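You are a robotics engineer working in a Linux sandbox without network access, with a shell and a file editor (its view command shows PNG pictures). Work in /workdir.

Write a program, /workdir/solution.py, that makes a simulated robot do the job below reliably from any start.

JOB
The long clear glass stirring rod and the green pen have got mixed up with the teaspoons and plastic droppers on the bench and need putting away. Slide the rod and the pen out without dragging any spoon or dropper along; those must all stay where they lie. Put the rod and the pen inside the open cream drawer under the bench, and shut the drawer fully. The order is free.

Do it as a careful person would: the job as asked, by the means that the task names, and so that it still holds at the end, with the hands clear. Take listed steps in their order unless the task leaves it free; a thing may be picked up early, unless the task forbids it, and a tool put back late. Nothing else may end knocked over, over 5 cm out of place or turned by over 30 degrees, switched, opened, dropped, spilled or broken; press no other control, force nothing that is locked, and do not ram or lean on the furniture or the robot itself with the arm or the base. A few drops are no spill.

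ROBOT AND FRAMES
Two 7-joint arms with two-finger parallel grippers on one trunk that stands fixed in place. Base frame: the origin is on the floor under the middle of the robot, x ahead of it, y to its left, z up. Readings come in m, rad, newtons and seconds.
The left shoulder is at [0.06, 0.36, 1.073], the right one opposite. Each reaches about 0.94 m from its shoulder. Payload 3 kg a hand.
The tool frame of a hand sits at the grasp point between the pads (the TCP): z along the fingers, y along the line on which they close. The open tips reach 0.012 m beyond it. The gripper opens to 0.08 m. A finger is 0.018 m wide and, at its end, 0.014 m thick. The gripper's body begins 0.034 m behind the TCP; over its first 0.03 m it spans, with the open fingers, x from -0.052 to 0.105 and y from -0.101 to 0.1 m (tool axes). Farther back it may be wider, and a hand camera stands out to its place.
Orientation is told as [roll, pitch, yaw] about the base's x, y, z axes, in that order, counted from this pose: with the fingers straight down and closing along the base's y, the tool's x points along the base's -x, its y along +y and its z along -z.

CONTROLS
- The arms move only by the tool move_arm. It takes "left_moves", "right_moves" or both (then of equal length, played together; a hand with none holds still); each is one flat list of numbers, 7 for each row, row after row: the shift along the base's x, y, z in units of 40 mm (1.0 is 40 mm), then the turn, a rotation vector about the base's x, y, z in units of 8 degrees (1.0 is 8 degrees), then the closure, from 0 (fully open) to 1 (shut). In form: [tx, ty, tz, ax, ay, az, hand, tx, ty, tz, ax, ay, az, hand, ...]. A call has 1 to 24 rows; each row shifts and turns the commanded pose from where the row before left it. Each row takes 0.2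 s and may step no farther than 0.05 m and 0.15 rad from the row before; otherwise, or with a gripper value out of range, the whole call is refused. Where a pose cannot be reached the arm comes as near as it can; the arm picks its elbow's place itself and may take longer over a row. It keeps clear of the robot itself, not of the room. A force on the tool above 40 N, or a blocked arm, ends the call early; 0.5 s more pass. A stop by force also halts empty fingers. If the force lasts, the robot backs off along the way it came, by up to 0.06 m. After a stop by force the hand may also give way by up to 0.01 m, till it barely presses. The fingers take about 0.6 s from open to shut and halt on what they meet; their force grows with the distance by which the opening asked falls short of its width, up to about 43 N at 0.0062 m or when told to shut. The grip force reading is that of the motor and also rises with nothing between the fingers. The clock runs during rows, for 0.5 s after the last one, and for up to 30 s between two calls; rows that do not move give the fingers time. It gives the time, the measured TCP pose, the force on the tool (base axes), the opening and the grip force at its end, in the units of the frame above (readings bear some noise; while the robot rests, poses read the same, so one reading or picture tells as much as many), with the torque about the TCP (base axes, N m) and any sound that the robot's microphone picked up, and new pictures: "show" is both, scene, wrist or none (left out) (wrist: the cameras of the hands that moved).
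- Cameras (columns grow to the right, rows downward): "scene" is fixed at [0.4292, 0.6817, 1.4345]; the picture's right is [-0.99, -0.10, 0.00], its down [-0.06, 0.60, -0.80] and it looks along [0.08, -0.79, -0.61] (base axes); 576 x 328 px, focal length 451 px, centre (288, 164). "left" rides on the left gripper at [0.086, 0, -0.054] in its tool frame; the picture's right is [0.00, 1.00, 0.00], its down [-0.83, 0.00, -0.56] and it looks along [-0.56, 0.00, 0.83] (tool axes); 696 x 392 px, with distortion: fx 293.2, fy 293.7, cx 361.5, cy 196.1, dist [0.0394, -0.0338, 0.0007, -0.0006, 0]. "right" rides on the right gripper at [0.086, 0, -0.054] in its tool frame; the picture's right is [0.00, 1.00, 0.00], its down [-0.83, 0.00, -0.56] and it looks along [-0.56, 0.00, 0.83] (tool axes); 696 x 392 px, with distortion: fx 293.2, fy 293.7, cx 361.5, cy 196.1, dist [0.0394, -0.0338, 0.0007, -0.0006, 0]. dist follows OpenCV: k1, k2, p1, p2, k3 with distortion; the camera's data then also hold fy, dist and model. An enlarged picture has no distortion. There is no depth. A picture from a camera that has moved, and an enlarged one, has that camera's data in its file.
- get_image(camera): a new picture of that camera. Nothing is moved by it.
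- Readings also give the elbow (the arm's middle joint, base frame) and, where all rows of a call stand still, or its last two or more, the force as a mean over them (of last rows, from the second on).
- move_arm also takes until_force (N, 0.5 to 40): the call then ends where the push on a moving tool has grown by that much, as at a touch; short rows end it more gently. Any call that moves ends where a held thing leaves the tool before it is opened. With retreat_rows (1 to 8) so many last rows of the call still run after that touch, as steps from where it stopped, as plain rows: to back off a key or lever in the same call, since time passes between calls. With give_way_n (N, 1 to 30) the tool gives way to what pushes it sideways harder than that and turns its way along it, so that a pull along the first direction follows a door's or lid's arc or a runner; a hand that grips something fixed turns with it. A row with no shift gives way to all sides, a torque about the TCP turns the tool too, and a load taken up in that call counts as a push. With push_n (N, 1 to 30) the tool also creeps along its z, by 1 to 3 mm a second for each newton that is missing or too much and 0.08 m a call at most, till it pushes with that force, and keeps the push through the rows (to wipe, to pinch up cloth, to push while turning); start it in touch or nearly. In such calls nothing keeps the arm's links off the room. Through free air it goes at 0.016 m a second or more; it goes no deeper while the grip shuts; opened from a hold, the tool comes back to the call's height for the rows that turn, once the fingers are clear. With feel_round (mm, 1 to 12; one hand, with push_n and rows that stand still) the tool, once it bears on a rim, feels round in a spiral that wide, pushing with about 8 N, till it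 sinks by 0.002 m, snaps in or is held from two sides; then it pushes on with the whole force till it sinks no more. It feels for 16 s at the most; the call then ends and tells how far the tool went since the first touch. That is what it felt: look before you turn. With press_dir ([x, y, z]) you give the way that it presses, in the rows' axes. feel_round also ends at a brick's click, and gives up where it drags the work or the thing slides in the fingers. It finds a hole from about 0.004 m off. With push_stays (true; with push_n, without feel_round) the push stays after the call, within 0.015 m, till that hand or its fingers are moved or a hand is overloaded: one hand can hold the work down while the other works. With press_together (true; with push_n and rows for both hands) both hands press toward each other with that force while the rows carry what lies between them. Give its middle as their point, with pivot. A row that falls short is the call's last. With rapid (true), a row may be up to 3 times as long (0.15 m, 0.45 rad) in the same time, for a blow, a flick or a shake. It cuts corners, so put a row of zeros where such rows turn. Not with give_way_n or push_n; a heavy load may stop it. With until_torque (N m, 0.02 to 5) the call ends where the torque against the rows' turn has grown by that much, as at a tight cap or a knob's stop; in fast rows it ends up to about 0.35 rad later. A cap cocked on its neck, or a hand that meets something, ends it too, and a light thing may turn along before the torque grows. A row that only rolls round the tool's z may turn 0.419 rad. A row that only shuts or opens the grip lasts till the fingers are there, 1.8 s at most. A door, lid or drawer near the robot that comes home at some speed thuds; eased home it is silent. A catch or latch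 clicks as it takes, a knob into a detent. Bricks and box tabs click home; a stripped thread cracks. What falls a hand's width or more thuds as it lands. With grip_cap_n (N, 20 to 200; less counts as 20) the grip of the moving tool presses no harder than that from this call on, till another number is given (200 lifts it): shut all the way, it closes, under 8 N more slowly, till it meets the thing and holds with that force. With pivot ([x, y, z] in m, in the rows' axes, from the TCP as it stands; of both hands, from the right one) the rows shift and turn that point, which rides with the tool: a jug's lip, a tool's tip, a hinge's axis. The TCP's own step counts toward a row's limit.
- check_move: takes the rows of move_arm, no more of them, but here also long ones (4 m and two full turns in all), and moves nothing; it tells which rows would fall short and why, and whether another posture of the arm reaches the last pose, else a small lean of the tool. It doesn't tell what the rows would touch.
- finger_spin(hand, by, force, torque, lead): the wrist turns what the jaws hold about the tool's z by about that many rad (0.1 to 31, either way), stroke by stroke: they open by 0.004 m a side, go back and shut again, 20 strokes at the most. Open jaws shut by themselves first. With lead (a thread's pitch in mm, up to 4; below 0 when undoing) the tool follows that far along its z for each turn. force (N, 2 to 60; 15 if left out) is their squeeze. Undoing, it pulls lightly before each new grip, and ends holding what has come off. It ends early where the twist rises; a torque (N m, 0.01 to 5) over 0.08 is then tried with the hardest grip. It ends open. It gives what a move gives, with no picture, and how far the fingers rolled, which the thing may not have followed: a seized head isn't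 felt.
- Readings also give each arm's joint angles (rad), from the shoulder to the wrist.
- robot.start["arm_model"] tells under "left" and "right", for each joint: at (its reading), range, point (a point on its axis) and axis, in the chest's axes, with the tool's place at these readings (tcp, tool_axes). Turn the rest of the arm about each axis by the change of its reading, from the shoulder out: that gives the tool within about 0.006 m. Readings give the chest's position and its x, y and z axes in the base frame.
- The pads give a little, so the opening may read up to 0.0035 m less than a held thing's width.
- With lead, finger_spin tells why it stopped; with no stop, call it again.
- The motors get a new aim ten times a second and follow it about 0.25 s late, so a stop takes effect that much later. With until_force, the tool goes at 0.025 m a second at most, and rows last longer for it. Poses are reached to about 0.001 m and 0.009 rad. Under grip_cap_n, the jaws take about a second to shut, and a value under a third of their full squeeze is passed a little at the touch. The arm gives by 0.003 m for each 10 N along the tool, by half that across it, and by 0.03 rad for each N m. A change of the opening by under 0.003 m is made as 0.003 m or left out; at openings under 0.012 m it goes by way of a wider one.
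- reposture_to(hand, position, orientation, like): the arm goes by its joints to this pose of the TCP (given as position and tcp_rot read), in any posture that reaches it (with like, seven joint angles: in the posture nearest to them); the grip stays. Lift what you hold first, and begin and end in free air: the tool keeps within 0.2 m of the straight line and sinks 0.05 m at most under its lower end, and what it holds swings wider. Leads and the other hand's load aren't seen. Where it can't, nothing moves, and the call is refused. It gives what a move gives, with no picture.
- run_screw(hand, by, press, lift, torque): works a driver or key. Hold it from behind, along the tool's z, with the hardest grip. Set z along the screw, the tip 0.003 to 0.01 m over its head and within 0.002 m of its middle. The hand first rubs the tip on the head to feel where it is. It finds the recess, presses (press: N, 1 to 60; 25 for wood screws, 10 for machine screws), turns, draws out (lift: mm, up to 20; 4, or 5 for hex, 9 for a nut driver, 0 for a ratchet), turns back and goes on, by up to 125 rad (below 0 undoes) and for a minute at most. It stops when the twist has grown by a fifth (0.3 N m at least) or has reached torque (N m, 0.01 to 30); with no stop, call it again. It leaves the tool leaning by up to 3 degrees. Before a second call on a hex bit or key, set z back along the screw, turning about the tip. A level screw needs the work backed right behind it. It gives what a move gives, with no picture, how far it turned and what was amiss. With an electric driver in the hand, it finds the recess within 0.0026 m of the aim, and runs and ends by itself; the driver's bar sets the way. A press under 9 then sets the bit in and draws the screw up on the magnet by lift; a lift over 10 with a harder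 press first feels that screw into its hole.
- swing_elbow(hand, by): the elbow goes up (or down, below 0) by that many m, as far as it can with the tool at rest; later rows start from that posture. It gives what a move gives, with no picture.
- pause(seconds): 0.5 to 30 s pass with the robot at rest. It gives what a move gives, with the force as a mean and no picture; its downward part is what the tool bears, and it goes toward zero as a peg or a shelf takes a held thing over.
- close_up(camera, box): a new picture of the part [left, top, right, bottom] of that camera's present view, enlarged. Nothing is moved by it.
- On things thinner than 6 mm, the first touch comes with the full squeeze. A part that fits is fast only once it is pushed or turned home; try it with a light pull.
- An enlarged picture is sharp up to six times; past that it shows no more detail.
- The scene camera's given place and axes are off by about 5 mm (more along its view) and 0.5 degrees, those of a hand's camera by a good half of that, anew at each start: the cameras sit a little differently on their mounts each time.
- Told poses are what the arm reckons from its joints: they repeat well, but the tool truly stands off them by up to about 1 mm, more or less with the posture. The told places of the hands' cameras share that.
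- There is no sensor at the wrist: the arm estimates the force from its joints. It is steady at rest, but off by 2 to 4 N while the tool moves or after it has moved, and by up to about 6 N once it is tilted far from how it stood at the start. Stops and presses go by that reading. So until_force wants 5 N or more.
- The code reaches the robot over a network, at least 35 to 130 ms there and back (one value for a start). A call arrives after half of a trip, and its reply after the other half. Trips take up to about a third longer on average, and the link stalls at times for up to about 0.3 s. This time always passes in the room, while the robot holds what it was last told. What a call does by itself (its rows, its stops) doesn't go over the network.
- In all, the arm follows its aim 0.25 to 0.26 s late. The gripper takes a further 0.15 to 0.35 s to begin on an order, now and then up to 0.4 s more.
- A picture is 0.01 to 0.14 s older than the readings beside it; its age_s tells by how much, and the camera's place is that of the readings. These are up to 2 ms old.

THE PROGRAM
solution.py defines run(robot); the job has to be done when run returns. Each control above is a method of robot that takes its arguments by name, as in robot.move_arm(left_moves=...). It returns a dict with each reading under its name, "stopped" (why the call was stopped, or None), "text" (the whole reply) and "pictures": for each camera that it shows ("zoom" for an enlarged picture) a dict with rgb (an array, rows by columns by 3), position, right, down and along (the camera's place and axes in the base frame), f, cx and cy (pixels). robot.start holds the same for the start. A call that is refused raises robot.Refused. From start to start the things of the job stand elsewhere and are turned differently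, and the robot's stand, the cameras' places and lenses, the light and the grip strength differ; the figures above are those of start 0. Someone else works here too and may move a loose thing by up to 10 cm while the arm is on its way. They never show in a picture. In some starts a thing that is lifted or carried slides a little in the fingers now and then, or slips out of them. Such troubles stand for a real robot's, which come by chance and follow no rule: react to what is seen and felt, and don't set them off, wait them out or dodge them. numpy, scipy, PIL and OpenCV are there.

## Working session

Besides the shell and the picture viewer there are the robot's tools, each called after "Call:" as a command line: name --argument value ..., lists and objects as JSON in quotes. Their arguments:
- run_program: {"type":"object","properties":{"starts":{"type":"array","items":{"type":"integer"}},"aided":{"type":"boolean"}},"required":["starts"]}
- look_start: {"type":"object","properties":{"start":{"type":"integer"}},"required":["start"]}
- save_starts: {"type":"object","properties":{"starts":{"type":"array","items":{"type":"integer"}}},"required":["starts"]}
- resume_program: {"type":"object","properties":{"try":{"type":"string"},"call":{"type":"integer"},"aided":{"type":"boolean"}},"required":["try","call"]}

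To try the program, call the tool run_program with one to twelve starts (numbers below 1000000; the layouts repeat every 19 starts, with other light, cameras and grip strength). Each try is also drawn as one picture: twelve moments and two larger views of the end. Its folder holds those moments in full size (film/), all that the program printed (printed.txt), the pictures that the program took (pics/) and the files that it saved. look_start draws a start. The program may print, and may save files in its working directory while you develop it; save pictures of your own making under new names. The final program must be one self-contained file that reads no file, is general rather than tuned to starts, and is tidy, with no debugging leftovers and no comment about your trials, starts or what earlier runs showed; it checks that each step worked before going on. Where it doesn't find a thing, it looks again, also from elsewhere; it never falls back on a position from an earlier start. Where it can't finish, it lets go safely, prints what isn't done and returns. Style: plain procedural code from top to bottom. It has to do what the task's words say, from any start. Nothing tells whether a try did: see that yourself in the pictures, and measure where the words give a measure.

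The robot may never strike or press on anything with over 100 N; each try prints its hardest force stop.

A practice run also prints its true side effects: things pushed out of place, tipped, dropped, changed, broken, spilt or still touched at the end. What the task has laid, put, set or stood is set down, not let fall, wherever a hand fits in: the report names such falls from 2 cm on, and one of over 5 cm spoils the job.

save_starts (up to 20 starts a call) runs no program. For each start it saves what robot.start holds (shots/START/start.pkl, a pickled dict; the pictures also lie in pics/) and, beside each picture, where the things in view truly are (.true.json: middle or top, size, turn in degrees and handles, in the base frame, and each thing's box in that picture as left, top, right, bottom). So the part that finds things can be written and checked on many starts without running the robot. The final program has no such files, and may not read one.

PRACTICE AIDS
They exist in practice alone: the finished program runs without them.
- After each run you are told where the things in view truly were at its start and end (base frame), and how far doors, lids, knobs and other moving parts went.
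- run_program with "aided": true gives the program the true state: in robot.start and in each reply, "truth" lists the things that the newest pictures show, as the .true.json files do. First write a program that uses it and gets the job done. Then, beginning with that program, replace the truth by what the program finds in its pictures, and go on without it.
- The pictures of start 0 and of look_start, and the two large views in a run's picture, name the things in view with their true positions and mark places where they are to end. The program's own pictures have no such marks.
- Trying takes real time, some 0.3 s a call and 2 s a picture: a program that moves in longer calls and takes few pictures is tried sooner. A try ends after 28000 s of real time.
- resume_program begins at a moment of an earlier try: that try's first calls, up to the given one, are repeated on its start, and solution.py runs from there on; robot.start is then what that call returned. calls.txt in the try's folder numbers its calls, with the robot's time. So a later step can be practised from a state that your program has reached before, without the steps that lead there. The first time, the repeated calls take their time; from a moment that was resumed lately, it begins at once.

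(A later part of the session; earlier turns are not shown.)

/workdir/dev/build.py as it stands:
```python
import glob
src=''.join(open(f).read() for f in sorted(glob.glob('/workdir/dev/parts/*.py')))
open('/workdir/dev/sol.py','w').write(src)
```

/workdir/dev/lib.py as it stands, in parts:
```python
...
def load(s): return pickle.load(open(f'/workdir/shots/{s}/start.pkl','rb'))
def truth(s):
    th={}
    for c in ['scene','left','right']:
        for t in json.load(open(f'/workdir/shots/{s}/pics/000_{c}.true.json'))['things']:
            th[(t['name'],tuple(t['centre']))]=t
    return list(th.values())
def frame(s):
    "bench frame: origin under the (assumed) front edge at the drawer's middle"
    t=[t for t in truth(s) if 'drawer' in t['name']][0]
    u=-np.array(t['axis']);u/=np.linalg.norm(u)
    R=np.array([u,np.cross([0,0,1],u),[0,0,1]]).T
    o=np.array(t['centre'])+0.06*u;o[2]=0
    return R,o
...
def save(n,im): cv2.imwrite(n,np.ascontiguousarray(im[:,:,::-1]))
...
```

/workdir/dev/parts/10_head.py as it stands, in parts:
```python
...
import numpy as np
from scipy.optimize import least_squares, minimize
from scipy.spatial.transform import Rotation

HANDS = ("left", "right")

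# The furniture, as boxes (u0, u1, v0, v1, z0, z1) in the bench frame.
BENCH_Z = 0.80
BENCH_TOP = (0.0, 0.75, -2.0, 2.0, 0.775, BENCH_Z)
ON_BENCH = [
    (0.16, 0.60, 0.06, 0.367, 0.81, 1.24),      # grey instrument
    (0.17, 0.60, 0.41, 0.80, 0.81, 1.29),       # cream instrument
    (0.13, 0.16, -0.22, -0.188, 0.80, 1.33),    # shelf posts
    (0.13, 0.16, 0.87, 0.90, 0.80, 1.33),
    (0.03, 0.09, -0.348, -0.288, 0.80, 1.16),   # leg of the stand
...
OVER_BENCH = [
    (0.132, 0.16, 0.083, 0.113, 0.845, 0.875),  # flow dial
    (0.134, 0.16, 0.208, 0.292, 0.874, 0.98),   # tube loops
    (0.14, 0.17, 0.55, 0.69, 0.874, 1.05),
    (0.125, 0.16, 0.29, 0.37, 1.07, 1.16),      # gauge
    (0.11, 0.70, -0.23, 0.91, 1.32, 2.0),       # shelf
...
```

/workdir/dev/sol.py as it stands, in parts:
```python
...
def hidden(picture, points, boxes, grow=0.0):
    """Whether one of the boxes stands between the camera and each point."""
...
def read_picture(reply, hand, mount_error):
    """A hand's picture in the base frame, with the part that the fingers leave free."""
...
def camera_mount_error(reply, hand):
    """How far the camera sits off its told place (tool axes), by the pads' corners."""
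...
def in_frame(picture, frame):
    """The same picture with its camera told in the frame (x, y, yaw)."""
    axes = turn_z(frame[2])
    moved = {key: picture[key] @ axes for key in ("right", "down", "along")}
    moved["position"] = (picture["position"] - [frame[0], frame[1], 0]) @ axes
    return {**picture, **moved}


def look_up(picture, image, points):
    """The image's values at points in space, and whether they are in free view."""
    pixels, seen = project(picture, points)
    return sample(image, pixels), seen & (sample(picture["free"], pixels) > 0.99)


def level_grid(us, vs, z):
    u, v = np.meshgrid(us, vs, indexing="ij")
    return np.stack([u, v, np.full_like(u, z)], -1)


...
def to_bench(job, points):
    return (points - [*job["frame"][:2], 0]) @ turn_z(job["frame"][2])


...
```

Call:
run_program --starts '[1,2,7,12,15,17]' --aided true

```text
start 1: the program ran to its end; ended at 16 s after 10 calls; force stops 0; side effects: none; picture: runs/006_start1/film.png
truly, at the start (base frame, m): stirring rod middle [0.772, 0.228, 0.803], turned -39.0 degrees; valves drawer middle [0.622, 0.099, 0.622], slid to 0.25 (shut 0.0, open 0.38); pen middle [0.443, 0.433, 0.805], turned -45.0 degrees; teaspoon middle [0.578, 0.37, 0.807], turned -35.0 degrees; dropper middle [0.862, 0.289, 0.807], turned 64.0 degrees; dropper middle [0.457, 0.49, 0.807], turned -55.0 degrees; teaspoon middle [0.334, 0.55, 0.807], turned -25.0 degrees; left instrument stand zero dial middle [0.677, 0.37, 1.174], turned to 120.0 degrees (shut 0.0, open 240.0); left instrument stand flow dial middle [0.702, 0.317, 0.86], turned to 0.0 degrees (shut 0.0, open 240.0); left instrument stand range dial middle [0.716, 0.331, 1.174], turned to 0.0 degrees (shut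 0.0, open 240.0)
truly, at the end (base frame, m): stirring rod middle [0.772, 0.228, 0.803], turned -39.0 degrees; valves drawer middle [0.622, 0.099, 0.622], slid to 0.25 (shut 0.0, open 0.38); pen middle [0.443, 0.433, 0.805], turned -45.0 degrees; teaspoon middle [0.578, 0.37, 0.807], turned -35.0 degrees; dropper middle [0.862, 0.289, 0.807], turned 64.0 degrees; teaspoon middle [0.779, 0.105, 0.807], turned 115.0 degrees; left instrument stand flow dial middle [0.702, 0.317, 0.86], turned to 0.0 degrees (shut 0.0, open 240.0); left instrument stand range dial middle [0.716, 0.331, 1.174], turned to 0.0 degrees (shut 0.0, open 240.0); left instrument stand zero dial middle [0.677, 0.37, 1.174], turned to 120.0 degrees (shut 0.0, open 240.0)
truly, parts that move: valves drawer slides from 0 (shut) to 380 (open) mm: 250 at the start, 250 to 250 on the way, 250 at the end; left instrument stand zero dial turns from 0 (shut) to 240 (open) degrees: 120 at the start, 120 to 120 on the way, 120 at the end; left instrument stand flow dial turns from 0 (shut) to 240 (open) degrees: 0 at the start, 0 to 0 on the way, 0 at the end; left instrument stand range dial turns from 0 (shut) to 240 (open) degrees: 0 at the start, 0 to 0 on the way, 0 at the end
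[0.6636404  0.14087622 0.7893436 ] 0.8306515608466482 [array([ 0.01294731,  0.36323788,  0.9879    , -0.7893436 ,  0.        ]), array([-0.3048369 ,  0.05654428,  1.0505    , -0.7893436 ,  0.        ])]
right [-0.03 -0.05  1.    0.   -0.12] 0.47942754909000046 0.136473501548612
[-0.03  -0.05   1.     0.003 -0.117] [0.531, 0.688, 0.126, 1.279, -0.068, 1.066, -0.14] ['stopped', 'text', 'taken', 'truth', 'pictures']
left [-0.03  0.38  1.    0.   -0.12] 0 0.11032059882669538
[-0.03   0.38   1.     0.001 -0.115] [-0.316, -0.752, 0.298, 2.943, 0.175, 0.846, 0.597] ['stopped', 'text', 'taken', 'truth', 'pictures']
left [-0.03  0.13  1.    0.   -0.12] 0 0.136473501548612
[-0.03   0.129  1.     0.003 -0.124] [-0.382, -0.049, 0.702, 2.325, -0.112, 0.805, 1.187] ['stopped', 'text', 'taken', 'truth', 'pictures']
left [-0.2   0.05  0.97  0.    0.15] 0.08183844719645794 0.243379736474218
[-0.2    0.05   0.97  -0.     0.149] [-0.244, 0.168, 0.874, 2.211, 0.026, 0.845, 1.396] ['stopped', 'text', 'taken', 'truth', 'pictures']

start 2: the program ran to its end; ended at 16 s after 10 calls; force stops 0; side effects: none; picture: runs/006_start2/film.png
truly, at the start (base frame, m): stirring rod middle [0.786, -0.233, 0.803], turned 70.0 degrees; valves drawer middle [0.56, -0.17, 0.622], slid to 0.25 (shut 0.0, open 0.38); pen middle [0.667, -0.069, 0.805], turned 83.0 degrees; teaspoon middle [0.72, -0.024, 0.807], turned -80.0 degrees; dropper middle [0.9, -0.307, 0.807], turned 100.0 degrees; left instrument stand zero dial middle [0.79, -0.017, 1.174], turned to 120.0 degrees (shut 0.0, open 240.0); left instrument stand range dial middle [0.79, -0.072, 1.174], turned to 0.0 degrees (shut 0.0, open 240.0); dropper middle [0.72, 0.146, 0.807], turned -100.0 degrees; teaspoon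 middle [0.675, 0.276, 0.807], turned -70.0 degrees; teaspoon middle [0.675, -0.354, 0.807], turned 70.0 degrees; left instrument stand flow dial middle [0.77, -0.072, 0.86], turned to 0.0 degrees (shut 0.0, open 240.0)
truly, at the end (base frame, m): stirring rod middle [0.786, -0.233, 0.803], turned 70.0 degrees; valves drawer middle [0.56, -0.17, 0.622], slid to 0.25 (shut 0.0, open 0.38); pen middle [0.667, -0.069, 0.805], turned 83.0 degrees; teaspoon middle [0.72, -0.024, 0.807], turned -80.0 degrees; dropper middle [0.9, -0.307, 0.807], turned 100.0 degrees; left instrument stand flow dial middle [0.77, -0.072, 0.86], turned to 0.0 degrees (shut 0.0, open 240.0); teaspoon middle [0.675, -0.354, 0.807], turned 70.0 degrees; left instrument stand range dial middle [0.79, -0.072, 1.174], turned to 0.0 degrees (shut 0.0, open 240.0); left instrument stand zero dial middle [0.79, -0.017, 1.174], turned to 120.0 degrees (shut 0.0, open 240.0)
truly, parts that move: valves drawer slides from 0 (shut) to 380 (open) mm: 250 at the start, 250 to 250 on the way, 250 at the end; left instrument stand zero dial turns from 0 (shut) to 240 (open) degrees: 120 at the start, 120 to 120 on the way, 120 at the end; left instrument stand range dial turns from 0 (shut) to 240 (open) degrees: 0 at the start, 0 to 0 on the way, 0 at the end; left instrument stand flow dial turns from 0 (shut) to 240 (open) degrees: 0 at the start, 0 to 0 on the way, 0 at the end
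[ 6.20347916e-01 -1.70367430e-01 -6.08252770e-04] 0.7678651897542559 [array([-0.06833012,  0.29952592,  1.0886    , -0.00139175,  0.        ]), array([-1.63951944e-01, -1.57832323e-01,  1.07850000e+00,  6.08252770e-04,
        0.00000000e+00])]
right [-0.03 -0.05  1.    0.   -0.12] 0 0.136473501548612
[-0.03  -0.049  1.    -0.003 -0.117] [0.052, 0.038, 0.211, 2.251, -0.054, 0.742, 0.305] ['stopped', 'text', 'taken', 'truth', 'pictures']
left [-0.03  0.38  1.    0.   -0.12] 0 0.11032059882669538
[-0.03   0.38   1.     0.001 -0.12 ] [0.302, 0.044, -0.019, 2.243, -0.056, 0.742, 0.323] ['stopped', 'text', 'taken', 'truth', 'pictures']
left [-0.03  0.13  1.    0.   -0.12] 0 0.136473501548612
[-0.03   0.131  1.     0.002 -0.119] [0.545, 0.368, 0.129, 1.784, -0.148, 0.902, 0.752] ['stopped', 'text', 'taken', 'truth', 'pictures']
left [-0.2   0.05  0.97  0.    0.15] 0 0.243379736474218
[-0.2    0.05   0.97  -0.001  0.152] [0.648, 0.323, 0.271, 1.904, 0.042, 1.019, 0.883] ['stopped', 'text', 'taken', 'truth', 'pictures']

start 7: the program ran to its end; ended at 17 s after 10 calls; force stops 0; side effects: none; picture: runs/006_start7/film.png
truly, at the start (base frame, m): stirring rod middle [0.676, -0.074, 0.803], turned -92.0 degrees; valves drawer middle [0.61, -0.17, 0.622], slid to 0.25 (shut 0.0, open 0.38); pen middle [0.691, 0.144, 0.805], turned -94.0 degrees; teaspoon middle [0.729, -0.092, 0.807], turned -79.0 degrees; dropper middle [0.945, -0.335, 0.807], turned 51.0 degrees; left instrument stand zero dial middle [0.84, -0.017, 1.174], turned to 120.0 degrees (shut 0.0, open 240.0); dropper middle [0.77, 0.178, 0.807], turned -100.0 degrees; teaspoon middle [0.725, 0.308, 0.807], turned -70.0 degrees; teaspoon middle [0.725, -0.322, 0.807], turned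 70.0 degrees; left instrument stand range dial middle [0.84, -0.072, 1.174], turned to 0.0 degrees (shut 0.0, open 240.0); left instrument stand flow dial middle [0.82, -0.072, 0.86], turned to 0.0 degrees (shut 0.0, open 240.0)
truly, at the end (base frame, m): stirring rod middle [0.676, -0.074, 0.803], turned -92.0 degrees; valves drawer middle [0.61, -0.17, 0.622], slid to 0.25 (shut 0.0, open 0.38); pen middle [0.691, 0.144, 0.805], turned -94.0 degrees; teaspoon middle [0.729, -0.092, 0.807], turned -79.0 degrees; dropper middle [0.945, -0.335, 0.807], turned 51.0 degrees; teaspoon middle [0.725, -0.322, 0.807], turned 70.0 degrees; left instrument stand flow dial middle [0.82, -0.072, 0.86], turned to 0.0 degrees (shut 0.0, open 240.0); left instrument stand range dial middle [0.84, -0.072, 1.174], turned to 0.0 degrees (shut 0.0, open 240.0); left instrument stand zero dial middle [0.84, -0.017, 1.174], turned to 120.0 degrees (shut 0.0, open 240.0)
truly, parts that move: valves drawer slides from 0 (shut) to 380 (open) mm: 250 at the start, 250 to 250 on the way, 250 at the end; left instrument stand zero dial turns from 0 (shut) to 240 (open) degrees: 120 at the start, 120 to 120 on the way, 120 at the end; left instrument stand range dial turns from 0 (shut) to 240 (open) degrees: 0 at the start, 0 to 0 on the way, 0 at the end; left instrument stand flow dial turns from 0 (shut) to 240 (open) degrees: 0 at the start, 0 to 0 on the way, 0 at the end
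[ 0.66934142 -0.17222601  0.00661492] 0.7055441883221298 [array([-0.11759187,  0.29511032,  1.062     , -0.00661492,  0.002     ]), array([-0.17665666, -0.07730712,  1.0728    , -0.00961492, -0.002     ])]
right [-0.03 -0.05  1.    0.   -0.12] 0 0.136473501548612
[-3.000e-02 -5.000e-02  1.001e+00 -1.000e-03 -1.170e-01] [0.091, 0.166, 0.15, 2.08, -0.07, 0.784, 0.281] ['stopped', 'text', 'taken', 'truth', 'pictures']
left [-0.03  0.38  1.    0.   -0.12] 0 0.11032059882669538
[-0.03   0.381  1.    -0.002 -0.119] [0.305, 0.168, -0.042, 2.079, -0.035, 0.78, 0.293] ['stopped', 'text', 'taken', 'truth', 'pictures']
left [-0.03  0.13  1.    0.   -0.12] 0 0.136473501548612
[-0.029  0.13   1.    -0.002 -0.12 ] [0.564, 0.494, 0.07, 1.588, -0.127, 0.969, 0.696] ['stopped', 'text', 'taken', 'truth', 'pictures']
left [-0.2   0.05  0.97  0.    0.15] 0 0.243379736474218
[-0.201  0.05   0.97   0.003  0.147] [0.665, 0.415, 0.201, 1.758, 0.031, 1.075, 0.846] ['stopped', 'text', 'taken', 'truth', 'pictures']

start 12: the program ran to its end; ended at 18 s after 10 calls; force stops 0; side effects: none; picture: runs/006_start12/film.png
truly, at the start (base frame, m): stirring rod middle [0.72, -0.064, 0.803], turned -90.0 degrees; valves drawer middle [0.61, -0.17, 0.622], slid to 0.25 (shut 0.0, open 0.38); pen middle [0.711, 0.175, 0.805], turned 80.0 degrees; teaspoon middle [0.77, 0.046, 0.807], turned -80.0 degrees; dropper middle [0.884, -0.258, 0.807], turned -116.0 degrees; dropper middle [0.77, 0.216, 0.807], turned -100.0 degrees; teaspoon middle [0.725, 0.346, 0.807], turned -70.0 degrees; teaspoon middle [0.725, -0.284, 0.807], turned 70.0 degrees; left instrument stand flow dial middle [0.82, -0.072, 0.86], turned to 0.0 degrees (shut 0.0, open 240.0); left instrument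 stand range dial middle [0.84, -0.072, 1.174], turned to 0.0 degrees (shut 0.0, open 240.0)
truly, at the end (base frame, m): stirring rod middle [0.72, -0.064, 0.803], turned -90.0 degrees; valves drawer middle [0.61, -0.17, 0.622], slid to 0.25 (shut 0.0, open 0.38); pen middle [0.711, 0.175, 0.805], turned 80.0 degrees; teaspoon middle [0.77, 0.046, 0.807], turned -80.0 degrees; dropper middle [0.884, -0.258, 0.807], turned -116.0 degrees; teaspoon middle [0.725, -0.284, 0.807], turned 70.0 degrees
truly, parts that move: valves drawer slides from 0 (shut) to 380 (open) mm: 250 at the start, 250 to 250 on the way, 250 at the end; left instrument stand flow dial turns from 0 (shut) to 240 (open) degrees: 0 at the start, 0 to 0 on the way, 0 at the end; left instrument stand range dial turns from 0 (shut) to 240 (open) degrees: 0 at the start, 0 to 0 on the way, 0 at the end
[ 6.68790899e-01 -1.69742726e-01 -2.46117425e-04] 0.7609385299499899 [array([-1.36865008e-02,  3.88439369e-01,  1.01100000e+00,  2.46117425e-04,
        0.00000000e+00]), array([-1.65272667e-01, -7.40979527e-02,  1.07590000e+00,  2.46117425e-04,
        0.00000000e+00])]
right [-0.03 -0.05  1.    0.   -0.12] 0 0.136473501548612
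[-0.029 -0.05   0.999  0.003 -0.119] [0.101, 0.168, 0.145, 2.08, -0.072, 0.78, 0.288] ['stopped', 'text', 'taken', 'truth', 'pictures']
left [-0.03  0.38  1.    0.   -0.12] 0 0.11032059882669538
[-0.03   0.38   1.     0.004 -0.119] [0.145, 0.171, 0.119, 2.073, -0.073, 0.784, 0.311] ['stopped', 'text', 'taken', 'truth', 'pictures']
left [-0.03  0.13  1.    0.   -0.12] 0 0.136473501548612
[-0.031  0.13   1.001 -0.002 -0.122] [0.445, 0.489, 0.208, 1.602, -0.202, 0.965, 0.731] ['stopped', 'text', 'taken', 'truth', 'pictures']
left [-0.2   0.05  0.97  0.    0.15] 0 0.243379736474218
[-0.199  0.05   0.97   0.002  0.148] [0.543, 0.422, 0.332, 1.765, -0.026, 1.073, 0.869] ['stopped', 'text', 'taken', 'truth', 'pictures']

start 15: the program ran to its end; ended at 14 s after 10 calls; force stops 0; side effects: none; picture: runs/006_start15/film.png
truly, at the start (base frame, m): stirring rod middle [0.607, 0.118, 0.803], turned -111.0 degrees; valves drawer middle [0.51, 0.03, 0.622], slid to 0.25 (shut 0.0, open 0.38); pen middle [0.598, 0.339, 0.805], turned -90.0 degrees; teaspoon middle [0.688, 0.204, 0.807], turned 91.0 degrees; dropper middle [0.76, -0.051, 0.807], turned 20.0 degrees; teaspoon middle [0.625, -0.091, 0.807], turned 70.0 degrees; left instrument stand flow dial middle [0.72, 0.128, 0.86], turned to 0.0 degrees (shut 0.0, open 240.0); dropper middle [0.67, 0.409, 0.807], turned -100.0 degrees; left instrument stand range dial middle [0.74, 0.128, 1.174], turned to 0.0 degrees (shut 0.0, open 240.0); teaspoon middle [0.625, 0.539, 0.807], turned -70.0 degrees; left instrument stand zero dial middle [0.74, 0.183, 1.174], turned to 120.0 degrees (shut 0.0, open 240.0)
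truly, at the end (base frame, m): stirring rod middle [0.607, 0.118, 0.803], turned -111.0 degrees; valves drawer middle [0.51, 0.03, 0.622], slid to 0.25 (shut 0.0, open 0.38); pen middle [0.598, 0.339, 0.805], turned -90.0 degrees; teaspoon middle [0.688, 0.204, 0.807], turned 91.0 degrees; dropper middle [0.76, -0.051, 0.807], turned 20.0 degrees; teaspoon middle [0.625, -0.091, 0.807], turned 70.0 degrees; left instrument stand flow dial middle [0.72, 0.128, 0.86], turned to 0.0 degrees (shut 0.0, open 240.0); bottle cap middle [0.74, -0.496, 0.963], turned -90.0 degrees; left instrument stand range dial middle [0.74, 0.128, 1.174], turned to 0.0 degrees (shut 0.0, open 240.0); left instrument stand zero dial middle [0.74, 0.183, 1.174], turned to 120.0 degrees (shut 0.0, open 240.0); lab bottle middle [0.74, -0.496, 0.892], turned -90.0 degrees
truly, parts that move: valves drawer slides from 0 (shut) to 380 (open) mm: 250 at the start, 250 to 250 on the way, 250 at the end; left instrument stand flow dial turns from 0 (shut) to 240 (open) degrees: 0 at the start, 0 to 0 on the way, 0 at the end; left instrument stand range dial turns from 0 (shut) to 240 (open) degrees: 0 at the start, 0 to 0 on the way, 0 at the end; left instrument stand zero dial turns from 0 (shut) to 240 (open) degrees: 120 at the start, 120 to 120 on the way, 120 at the end
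[ 0.56868385  0.03100166 -0.00335701] 0.7610219535926532 [array([-0.13619858,  0.30204283,  1.0451    ,  0.00335701, -0.002     ]), array([-0.08755973, -0.09669614,  1.0244    ,  0.00335701,  0.        ])]
right [-0.03 -0.05  1.    0.   -0.12] 0 0.136473501548612
[-0.03  -0.051  1.    -0.001 -0.118] [0.552, 0.152, 0.084, 2.096, -0.115, 0.801, 0.714] ['stopped', 'text', 'taken', 'truth', 'pictures']
left [-0.03  0.38  1.    0.   -0.12] 0 0.11032059882669538
[-0.029  0.38   1.    -0.002 -0.117] [0.021, -0.148, -0.129, 2.471, -0.01, 0.702, -0.106] ['stopped', 'text', 'taken', 'truth', 'pictures']
left [-0.03  0.13  1.    0.   -0.12] 0 0.136473501548612
[-0.03   0.13   1.    -0.002 -0.119] [0.229, -0.044, 0.175, 2.349, -0.058, 0.728, 0.438] ['stopped', 'text', 'taken', 'truth', 'pictures']
left [-0.2   0.05  0.97  0.    0.15] 0 0.243379736474218
[-0.2    0.05   0.97   0.003  0.15 ] [0.393, -0.195, 0.311, 2.541, 0.195, 0.913, 0.564] ['stopped', 'text', 'taken', 'truth', 'pictures']

start 17: the program ran to its end; ended at 12 s after 7 calls; force stops 0; side effects: none; picture: runs/006_start17/film.png
truly, at the start (base frame, m): stirring rod middle [0.569, 0.441, 0.803], turned -58.0 degrees; valves drawer middle [0.516, 0.347, 0.622], slid to 0.25 (shut 0.0, open 0.38); pen middle [0.419, 0.6, 0.805], turned 157.0 degrees; teaspoon middle [0.768, 0.66, 0.807], turned -138.0 degrees; dropper middle [0.801, 0.473, 0.807], turned 17.0 degrees; left instrument stand flow dial middle [0.595, 0.564, 0.86], turned to 0.0 degrees (shut 0.0, open 240.0); dropper middle [0.46, 0.686, 0.807], turned -55.0 degrees; teaspoon middle [0.336, 0.746, 0.807], turned -25.0 degrees
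truly, at the end (base frame, m): stirring rod middle [0.569, 0.441, 0.803], turned -58.0 degrees; valves drawer middle [0.516, 0.347, 0.622], slid to 0.25 (shut 0.0, open 0.38); pen middle [0.419, 0.6, 0.805], turned 157.0 degrees; teaspoon middle [0.768, 0.66, 0.807], turned -138.0 degrees; dropper middle [0.801, 0.473, 0.807], turned 17.0 degrees; left instrument stand flow dial middle [0.595, 0.564, 0.86], turned to 0.0 degrees (shut 0.0, open 240.0); teaspoon middle [0.781, 0.301, 0.807], turned 115.0 degrees
truly, parts that move: valves drawer slides from 0 (shut) to 380 (open) mm: 250 at the start, 250 to 250 on the way, 250 at the end; left instrument stand flow dial turns from 0 (shut) to 240 (open) degrees: 0 at the start, 0 to 0 on the way, 0 at the end
[0.55961388 0.38786138 0.78859622] 0.771341389509767 [array([ 0.01724224,  0.2121151 ,  1.0569    , -0.78859622,  0.        ]), array([-0.34659845, -0.12966986,  1.0479    , -0.78859622,  0.        ])]
right [-0.03 -0.05  1.    0.   -0.12] 1.6402331014590366 0.136473501548612
left [-0.03  0.38  1.    0.   -0.12] 0 0.11032059882669538
[-0.031  0.38   1.    -0.004 -0.119] [-0.841, -0.616, -0.096, 2.883, -0.056, 0.756, -0.099] ['stopped', 'text', 'taken', 'truth', 'pictures']
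left [-0.03  0.13  1.    0.   -0.12] 0 0.136473501548612
[-0.03   0.129  1.     0.002 -0.121] [-0.583, -0.431, 0.37, 2.719, 0.134, 0.73, 0.459] ['stopped', 'text', 'taken', 'truth', 'pictures']
left [-0.2   0.05  0.97  0.    0.15] 0 0.243379736474218
[-0.2    0.051  0.971 -0.     0.148] [-0.271, -0.525, 0.483, 2.798, 0.435, 0.96, 0.656] ['stopped', 'text', 'taken', 'truth', 'pictures']
```

```bash
cd /workdir/dev; ls ../runs/006_start1; cat > a6.py <<'E'
import lib,sol,pickle,numpy as np,cv2
ims=[]
for s,k in [(1,2),(2,2),(7,2),(12,2),(15,2),(17,1)]:
    fr,me,data=pickle.load(open(f'../runs/006_start{s}/survey.pkl','rb'))
    r,h=data[k]
    p=sol.in_frame(sol.read_picture(r,h,me[h]),fr)
    g=sol.level_grid(np.arange(.26,-.02,-.001),np.arange(.5,-.25,-.001),.8035)
    im,seen=sol.look_up(p,p['rgb'],g)
    hid=sol.hidden(p,g,sol.ON_BENCH+sol.OVER_BENCH,.003)
    im=(255*(im/255.)**.6).astype('u1');im[~seen]=(0,0,90);im[hid,0]//=2
    ims.append(im)
lib.save('r.png',np.vstack([np.hstack(ims[i:i+2]) for i in (0,2,4)]))
E
python3 a6.py
```

```text
calls.txt
film
film.png
pics
printed.txt
solution.py
survey.pkl
```

View /workdir/dev/r.png

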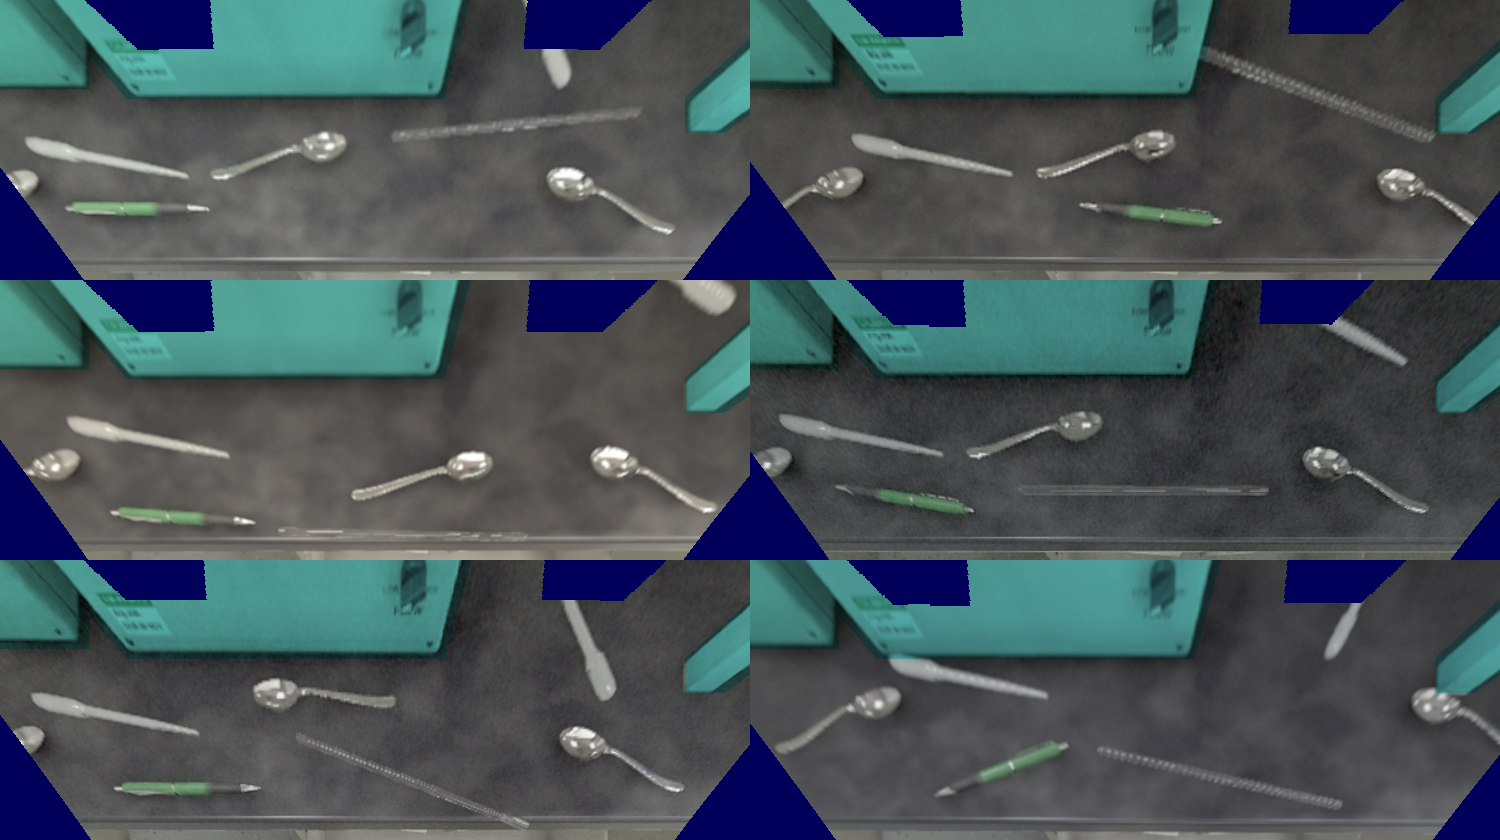

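```bash
cd /workdir/dev/parts; cat > 40_things.py <<'E'
# ---------------------------------------------------------------- finding the things
# A found thing is a dict: middle (u, v), angle (0 along the bench's edge), whole.

def lengthwise(angle):
    return np.array([-np.sin(angle), np.cos(angle)])


def crosswise(angle):
    return np.array([np.cos(angle), np.sin(angle)])


def top_view(picture, area, z, boxes):
    """The area (u0, u1, v0, v1) at height z as seen from above, 1 mm to a pixel."""
    grid = level_grid(np.arange(*area[:2], 0.001), np.arange(*area[2:], 0.001), z)
    rgb, seen = look_up(picture, picture["rgb"].astype(np.float32), grid)
    seen[seen] = ~hidden(picture, grid[seen], boxes, grow=0.003)
    if seen.sum() < 2000:
        return None
    left, top, width, height = cv2.boundingRect(seen.astype(np.uint8))
    crop = np.s_[top:top + height, left:left + width]
    rgb, seen = rgb[crop], seen[crop]
    light = np.log(rgb.mean(2) + 15)
    nearest = distance_transform_edt(~seen, return_distances=False, return_indices=True)
    filled = np.clip((light[tuple(nearest)] - 2.6) * 80, 0, 255).astype(np.uint8)
    ground = cv2.medianBlur(filled, 51) / np.float32(80) + 2.6
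    return {"places": grid[crop][..., :2], "rgb": rgb, "seen": seen, "light": light,
            "excess": (light - ground) * seen, "camera": picture["position"], "z": z}


def bench_view(picture):
    return top_view(picture, (0.0, 0.4, -0.4, 0.85), BENCH_Z + 0.004, ON_BENCH + OVER_BENCH)


def strip(view, image, middle, angle, across, along):
    """The view's image on a turned grid about middle: a row for each step across."""
    origin = (middle + across[0] * crosswise(angle) + along[0] * lengthwise(angle)
              - view["places"][0, 0])
    matrix = np.c_[(along[1] - along[0]) * lengthwise(angle),
                   (across[1] - across[0]) * crosswise(angle), origin][::-1] * 1000
    return cv2.warpAffine(image, matrix, (len(along), len(across)),
                          flags=cv2.INTER_LINEAR | cv2.WARP_INVERSE_MAP)


def find_pen(view):
    """The pen, by its green barrel; its middle is that of the barrel."""
    red, green, blue = cv2.GaussianBlur(view["rgb"], (0, 0), 1.0).transpose(2, 0, 1)
    greenness = (green - np.maximum(red, blue)) / (green + 15)
    mask = (greenness > np.median(greenness[view["seen"]]) + 0.11) & view["seen"]
    mask = cv2.morphologyEx(mask.astype(np.uint8), cv2.MORPH_CLOSE, np.ones((9, 9), np.uint8))
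    count, labels, stats, _ = cv2.connectedComponentsWithStats(mask)
    for label in sorted(range(1, count), key=lambda k: -stats[k, cv2.CC_STAT_AREA]):
        places = view["places"][labels == label]
        if len(places) < 250:
            break
        way = np.linalg.svd(places - places.mean(0), full_matrices=False)[2][0]
        angle = (np.arctan2(-way[0], way[1]) + np.pi / 2) % np.pi - np.pi / 2
        along = (places - places.mean(0)) @ lengthwise(angle)
        length = np.ptp(along)
        if 0.045 < length < 0.115 and len(places) * 1e-6 / length < 0.02:
            middle = places.mean(0) + (along.min() + along.max()) / 2 * lengthwise(angle)
            return {"middle": middle, "angle": angle, "whole": length > 0.075}
    return None


def band_contrast(view, middle, angle, across, along):
    """How much lighter a band of the rod's width is than both its sides, and where that shows."""
    seen = view["seen"].astype(np.float32)
    weight = cv2.blur(strip(view, seen, middle, angle, across, along), (5, 3))
    light = cv2.blur(strip(view, view["light"] * seen, middle, angle, across, along), (5, 3))
    light = np.where(weight > 0.6, light / np.maximum(weight, 0.6), np.nan)
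    inner = np.minimum(np.roll(light, 2, 0), np.roll(light, -2, 0))
    outer = np.fmax(np.roll(light, 8, 0), np.roll(light, -8, 0))
    return np.nan_to_num(inner - outer), ~np.isnan(inner - outer)


def find_rod(view):
    """The rod: a faint, straight band of its length that is no spoon or dropper."""
    solid = cv2.morphologyEx((view["excess"] > 0.62).astype(np.uint8), cv2.MORPH_OPEN,
                             np.ones((5, 5), np.uint8))
    solid = cv2.dilate(solid, np.ones((11, 11), np.uint8)).astype(np.float32)

    def best_line(middle, angles, across, along):
        best = (-np.inf,)
        for angle in angles:
            contrast, shows = band_contrast(view, middle, angle, across, along)
            vote = (np.tanh(contrast / 0.08) - 0.3) * shows
            vote[strip(view, solid, middle, angle, across, along) > 0.5] = -0.6
            size = (round(THINGS["rod"]["length"] / (along[1] - along[0])), 1)
            score = cv2.blur(vote.astype(np.float32), size, borderType=cv2.BORDER_CONSTANT)
            row, column = np.unravel_index(score.argmax(), score.shape)
            if score[row, column] > best[0]:
                place = middle + across[row] * crosswise(angle) + along[column] * lengthwise(angle)
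                share = shows[row, max(0, column - size[0] // 2):column + size[0] // 2].sum()
                best = (score[row, column], place, angle, share / size[0])
        return best

    corners = view["places"][0, 0], view["places"][-1, -1]
    half = np.linalg.norm(corners[1] - corners[0]) / 2 + 0.02
    score, middle, angle, share = best_line(
        np.mean(corners, 0), np.radians(np.arange(-90, 90, 1.5)),
        np.arange(-half, half, 0.001), np.arange(-half, half, 0.004))
    score, middle, angle, share = best_line(
        middle, angle + np.radians(np.arange(-2, 2.1, 0.25)),
        np.arange(-0.02, 0.02, 0.001), np.arange(-0.25, 0.25, 0.002))
    return {"middle": middle, "angle": angle, "whole": share > 0.9, "score": score, "share": share}


E
python3 - <<'E'
import re
p='/workdir/dev/parts/10_head.py';s=open(p).read()
s=s.replace("from scipy.optimize","from scipy.ndimage import distance_transform_edt\nfrom scipy.optimize")
s=s.replace('HANDS = ("left", "right")\n','''HANDS = ("left", "right")
# The pen is reckoned about the middle of its green barrel, and so longer than it is.
THINGS = {"pen": {"length": 0.18, "thick": 0.012}, "rod": {"length": 0.25, "thick": 0.007}}
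''')
open(p,'w').write(s)
E
cd ..; python3 build.py; cat > t_things.py <<'E'
import lib,sol,pickle,numpy as np,cv2,glob,time,sys
def cases():
    for f in sorted(glob.glob('../runs/*/survey.pkl')):
        s=int(f.split('start')[1].split('/')[0])
        fr,me,data=pickle.load(open(f,'rb'))
        for k,(r,h) in enumerate(data[:-1]):
            yield f'sv{s}.{k}',sol.in_frame(sol.read_picture(r,h,me[h]),fr),fr,lib.truth(s%19)
    for s in range(int(sys.argv[1]),int(sys.argv[2])):
        d=lib.load(s);R,o=lib.frame(s);fr=np.array([o[0],o[1],np.arctan2(R[1,0],R[0,0])])
        for h in sol.HANDS:
            yield f'{s}{h[0]}',sol.in_frame(sol.read_picture(d,h,sol.camera_mount_error(d,h)),fr),fr,lib.truth(s)
def err(t,tr,fr):
    c=sol.to_bench({'frame':fr},np.array(tr['centre']))[:2];a=np.radians(tr['yaw'])-fr[2]-np.pi/2
    d=t['middle']-c
    return 1e3*d@sol.crosswise(t['angle']),1e3*d@sol.lengthwise(t['angle']),(np.degrees(t['angle']-a)+90)%180-90
if __name__=='__main__':
  P=[];Rr=[]
  for n,p,fr,tr in cases():
    t=time.time();v=sol.bench_view(p);pen=sol.find_pen(v);rod=sol.find_rod(v);t=time.time()-t
    T={x['name']:x for x in tr}
    e=err(rod,T['stirring rod'],fr);good=abs(e[0])<6 and abs(e[2])<3
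    Rr.append((good,rod['score'],rod['share'],*e,t))
    if pen: 
        ep=err(pen,T['pen'],fr)
        if pen['whole']: P.append(ep)
        if abs(ep[0])>4 or abs(ep[2])>4: print(n,'pen',np.round(ep,1),pen['whole'])
    if not good or rod['score']<.3*rod['share'] or (rod['whole'] and abs(e[1])>10): print(n,'rod',good,np.round([rod['score'],rod['share']],2),np.round(e,1))
  np.set_printoptions(precision=2,suppress=True)
  P=np.array(P);print(len(P),P.mean(0),P.std(0),np.abs(P[:,1]).mean())
  Rr=np.array(Rr);g=Rr[(Rr[:,0]>0)&(Rr[:,2]>.9)];print(len(Rr),len(g),g.mean(0),g.std(0),g.min(0))
E
python3 t_things.py 0 38
```

```text
sv1.0 rod False [0.68 0.99] [-134.8 -235.    -5.8]
sv1.1 rod False [0.57 0.99] [-136.   194.2   -5.8]
sv12.0 rod False [0.69 0.99] [ -49.2 -346.8   -0. ]
sv15.0 rod False [0.67 0.99] [ -36.5 -342.    21.1]
sv15.1 rod False [0.54 0.99] [-34.9 120.2  21.1]
sv2.0 rod False [0.64 0.99] [-163.8 -192.6   20.2]
sv2.1 rod False [0.26 0.62] [-163.7  160.    20. ]
sv7.1 rod False [0.63 0.99] [ 1.3 93.4  3.1]
sv7.2 rod True [0.7  0.99] [  -3.9 -112.3    2.1]
0r pen [  4.  -32.6  -7.6] False
1l rod False [0.56 0.84] [-127.3  232.9   -4.8]
1r rod False [0.64 0.99] [-130.4 -210.8   -6. ]
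2l rod False [0.52 0.99] [-163.1   56.3   20.2]
4l rod False [0.65 0.99] [-42.1  93.1   1.5]
4r rod True [0.63 0.99] [-4.8 18.5 -0.2]
5r pen [ 0.3 11.7 -5.4] False
6r pen [ 3.2 -1.  -7.1] False
8r pen [ -2.9 -39.9  -4.6] False
9l pen [ 5.  19.  -2.9] True
9r pen [  2.5   3.2 -13.8] False
9r rod False [0.46 0.86] [ -47.9 -391.9    0. ]
10l pen [ 5.9 21.1 -0.8] True
11r pen [ 0.1  1.1 -7.5] False
13r rod False [0.58 0.99] [-4.490e+01 -3.199e+02  2.000e-01]
14r rod False [0.6  0.99] [ -44.5 -166.3   -0.5]
16r rod False [0.51 0.84] [ -39.7 -402.6   -0.5]
19r pen [  2.8 -23.7  -5.2] True
20r rod False [0.66 0.99] [-136.6 -257.6   -5.5]
23r rod False [0.62 0.99] [ -51.3 -412.6    1. ]
24l pen [ 5.9 20.2 -2.3] True
24l rod False [0.68 0.99] [-48.1 373.4   0. ]
26l pen [ 4.5 21.5 -2.6] True
26l rod True [0.68 0.99] [ -1.3 -74.1   0.2]
27r rod False [0.68 0.99] [ -48.2 -175.2    0. ]
28r rod False [0.43 0.99] [-4.620e+01 -2.256e+02  2.000e-01]
31r rod False [0.67 0.99] [ -48.1 -110.1    0. ]
32r rod False [0.51 0.99] [ -47.2 -284.6    0.8]
34l pen [ 4.  18.7 -1.4] True
35l rod False [0.63 0.99] [-42.3  90.1   1.5]
35r rod False [0.46 0.84] [ -41.9 -402.1    0.5]
36r rod False [0.55 0.94] [ -38.6 -315.7   13.2]
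37r rod True [0.6  0.99] [ -0.6 -33.5   0. ]
56 [ 1.33  5.55 -1.38] [ 2.07 19.44  1.22] 20.100199133070333
93 58 [ 1.    0.67  0.98 -0.72 -4.27  0.07  1.52] [ 0.    0.04  0.02  1.72 18.08  0.45  0.69] [   1.      0.52    0.9    -5.06 -112.32   -1.25    0.85]
```

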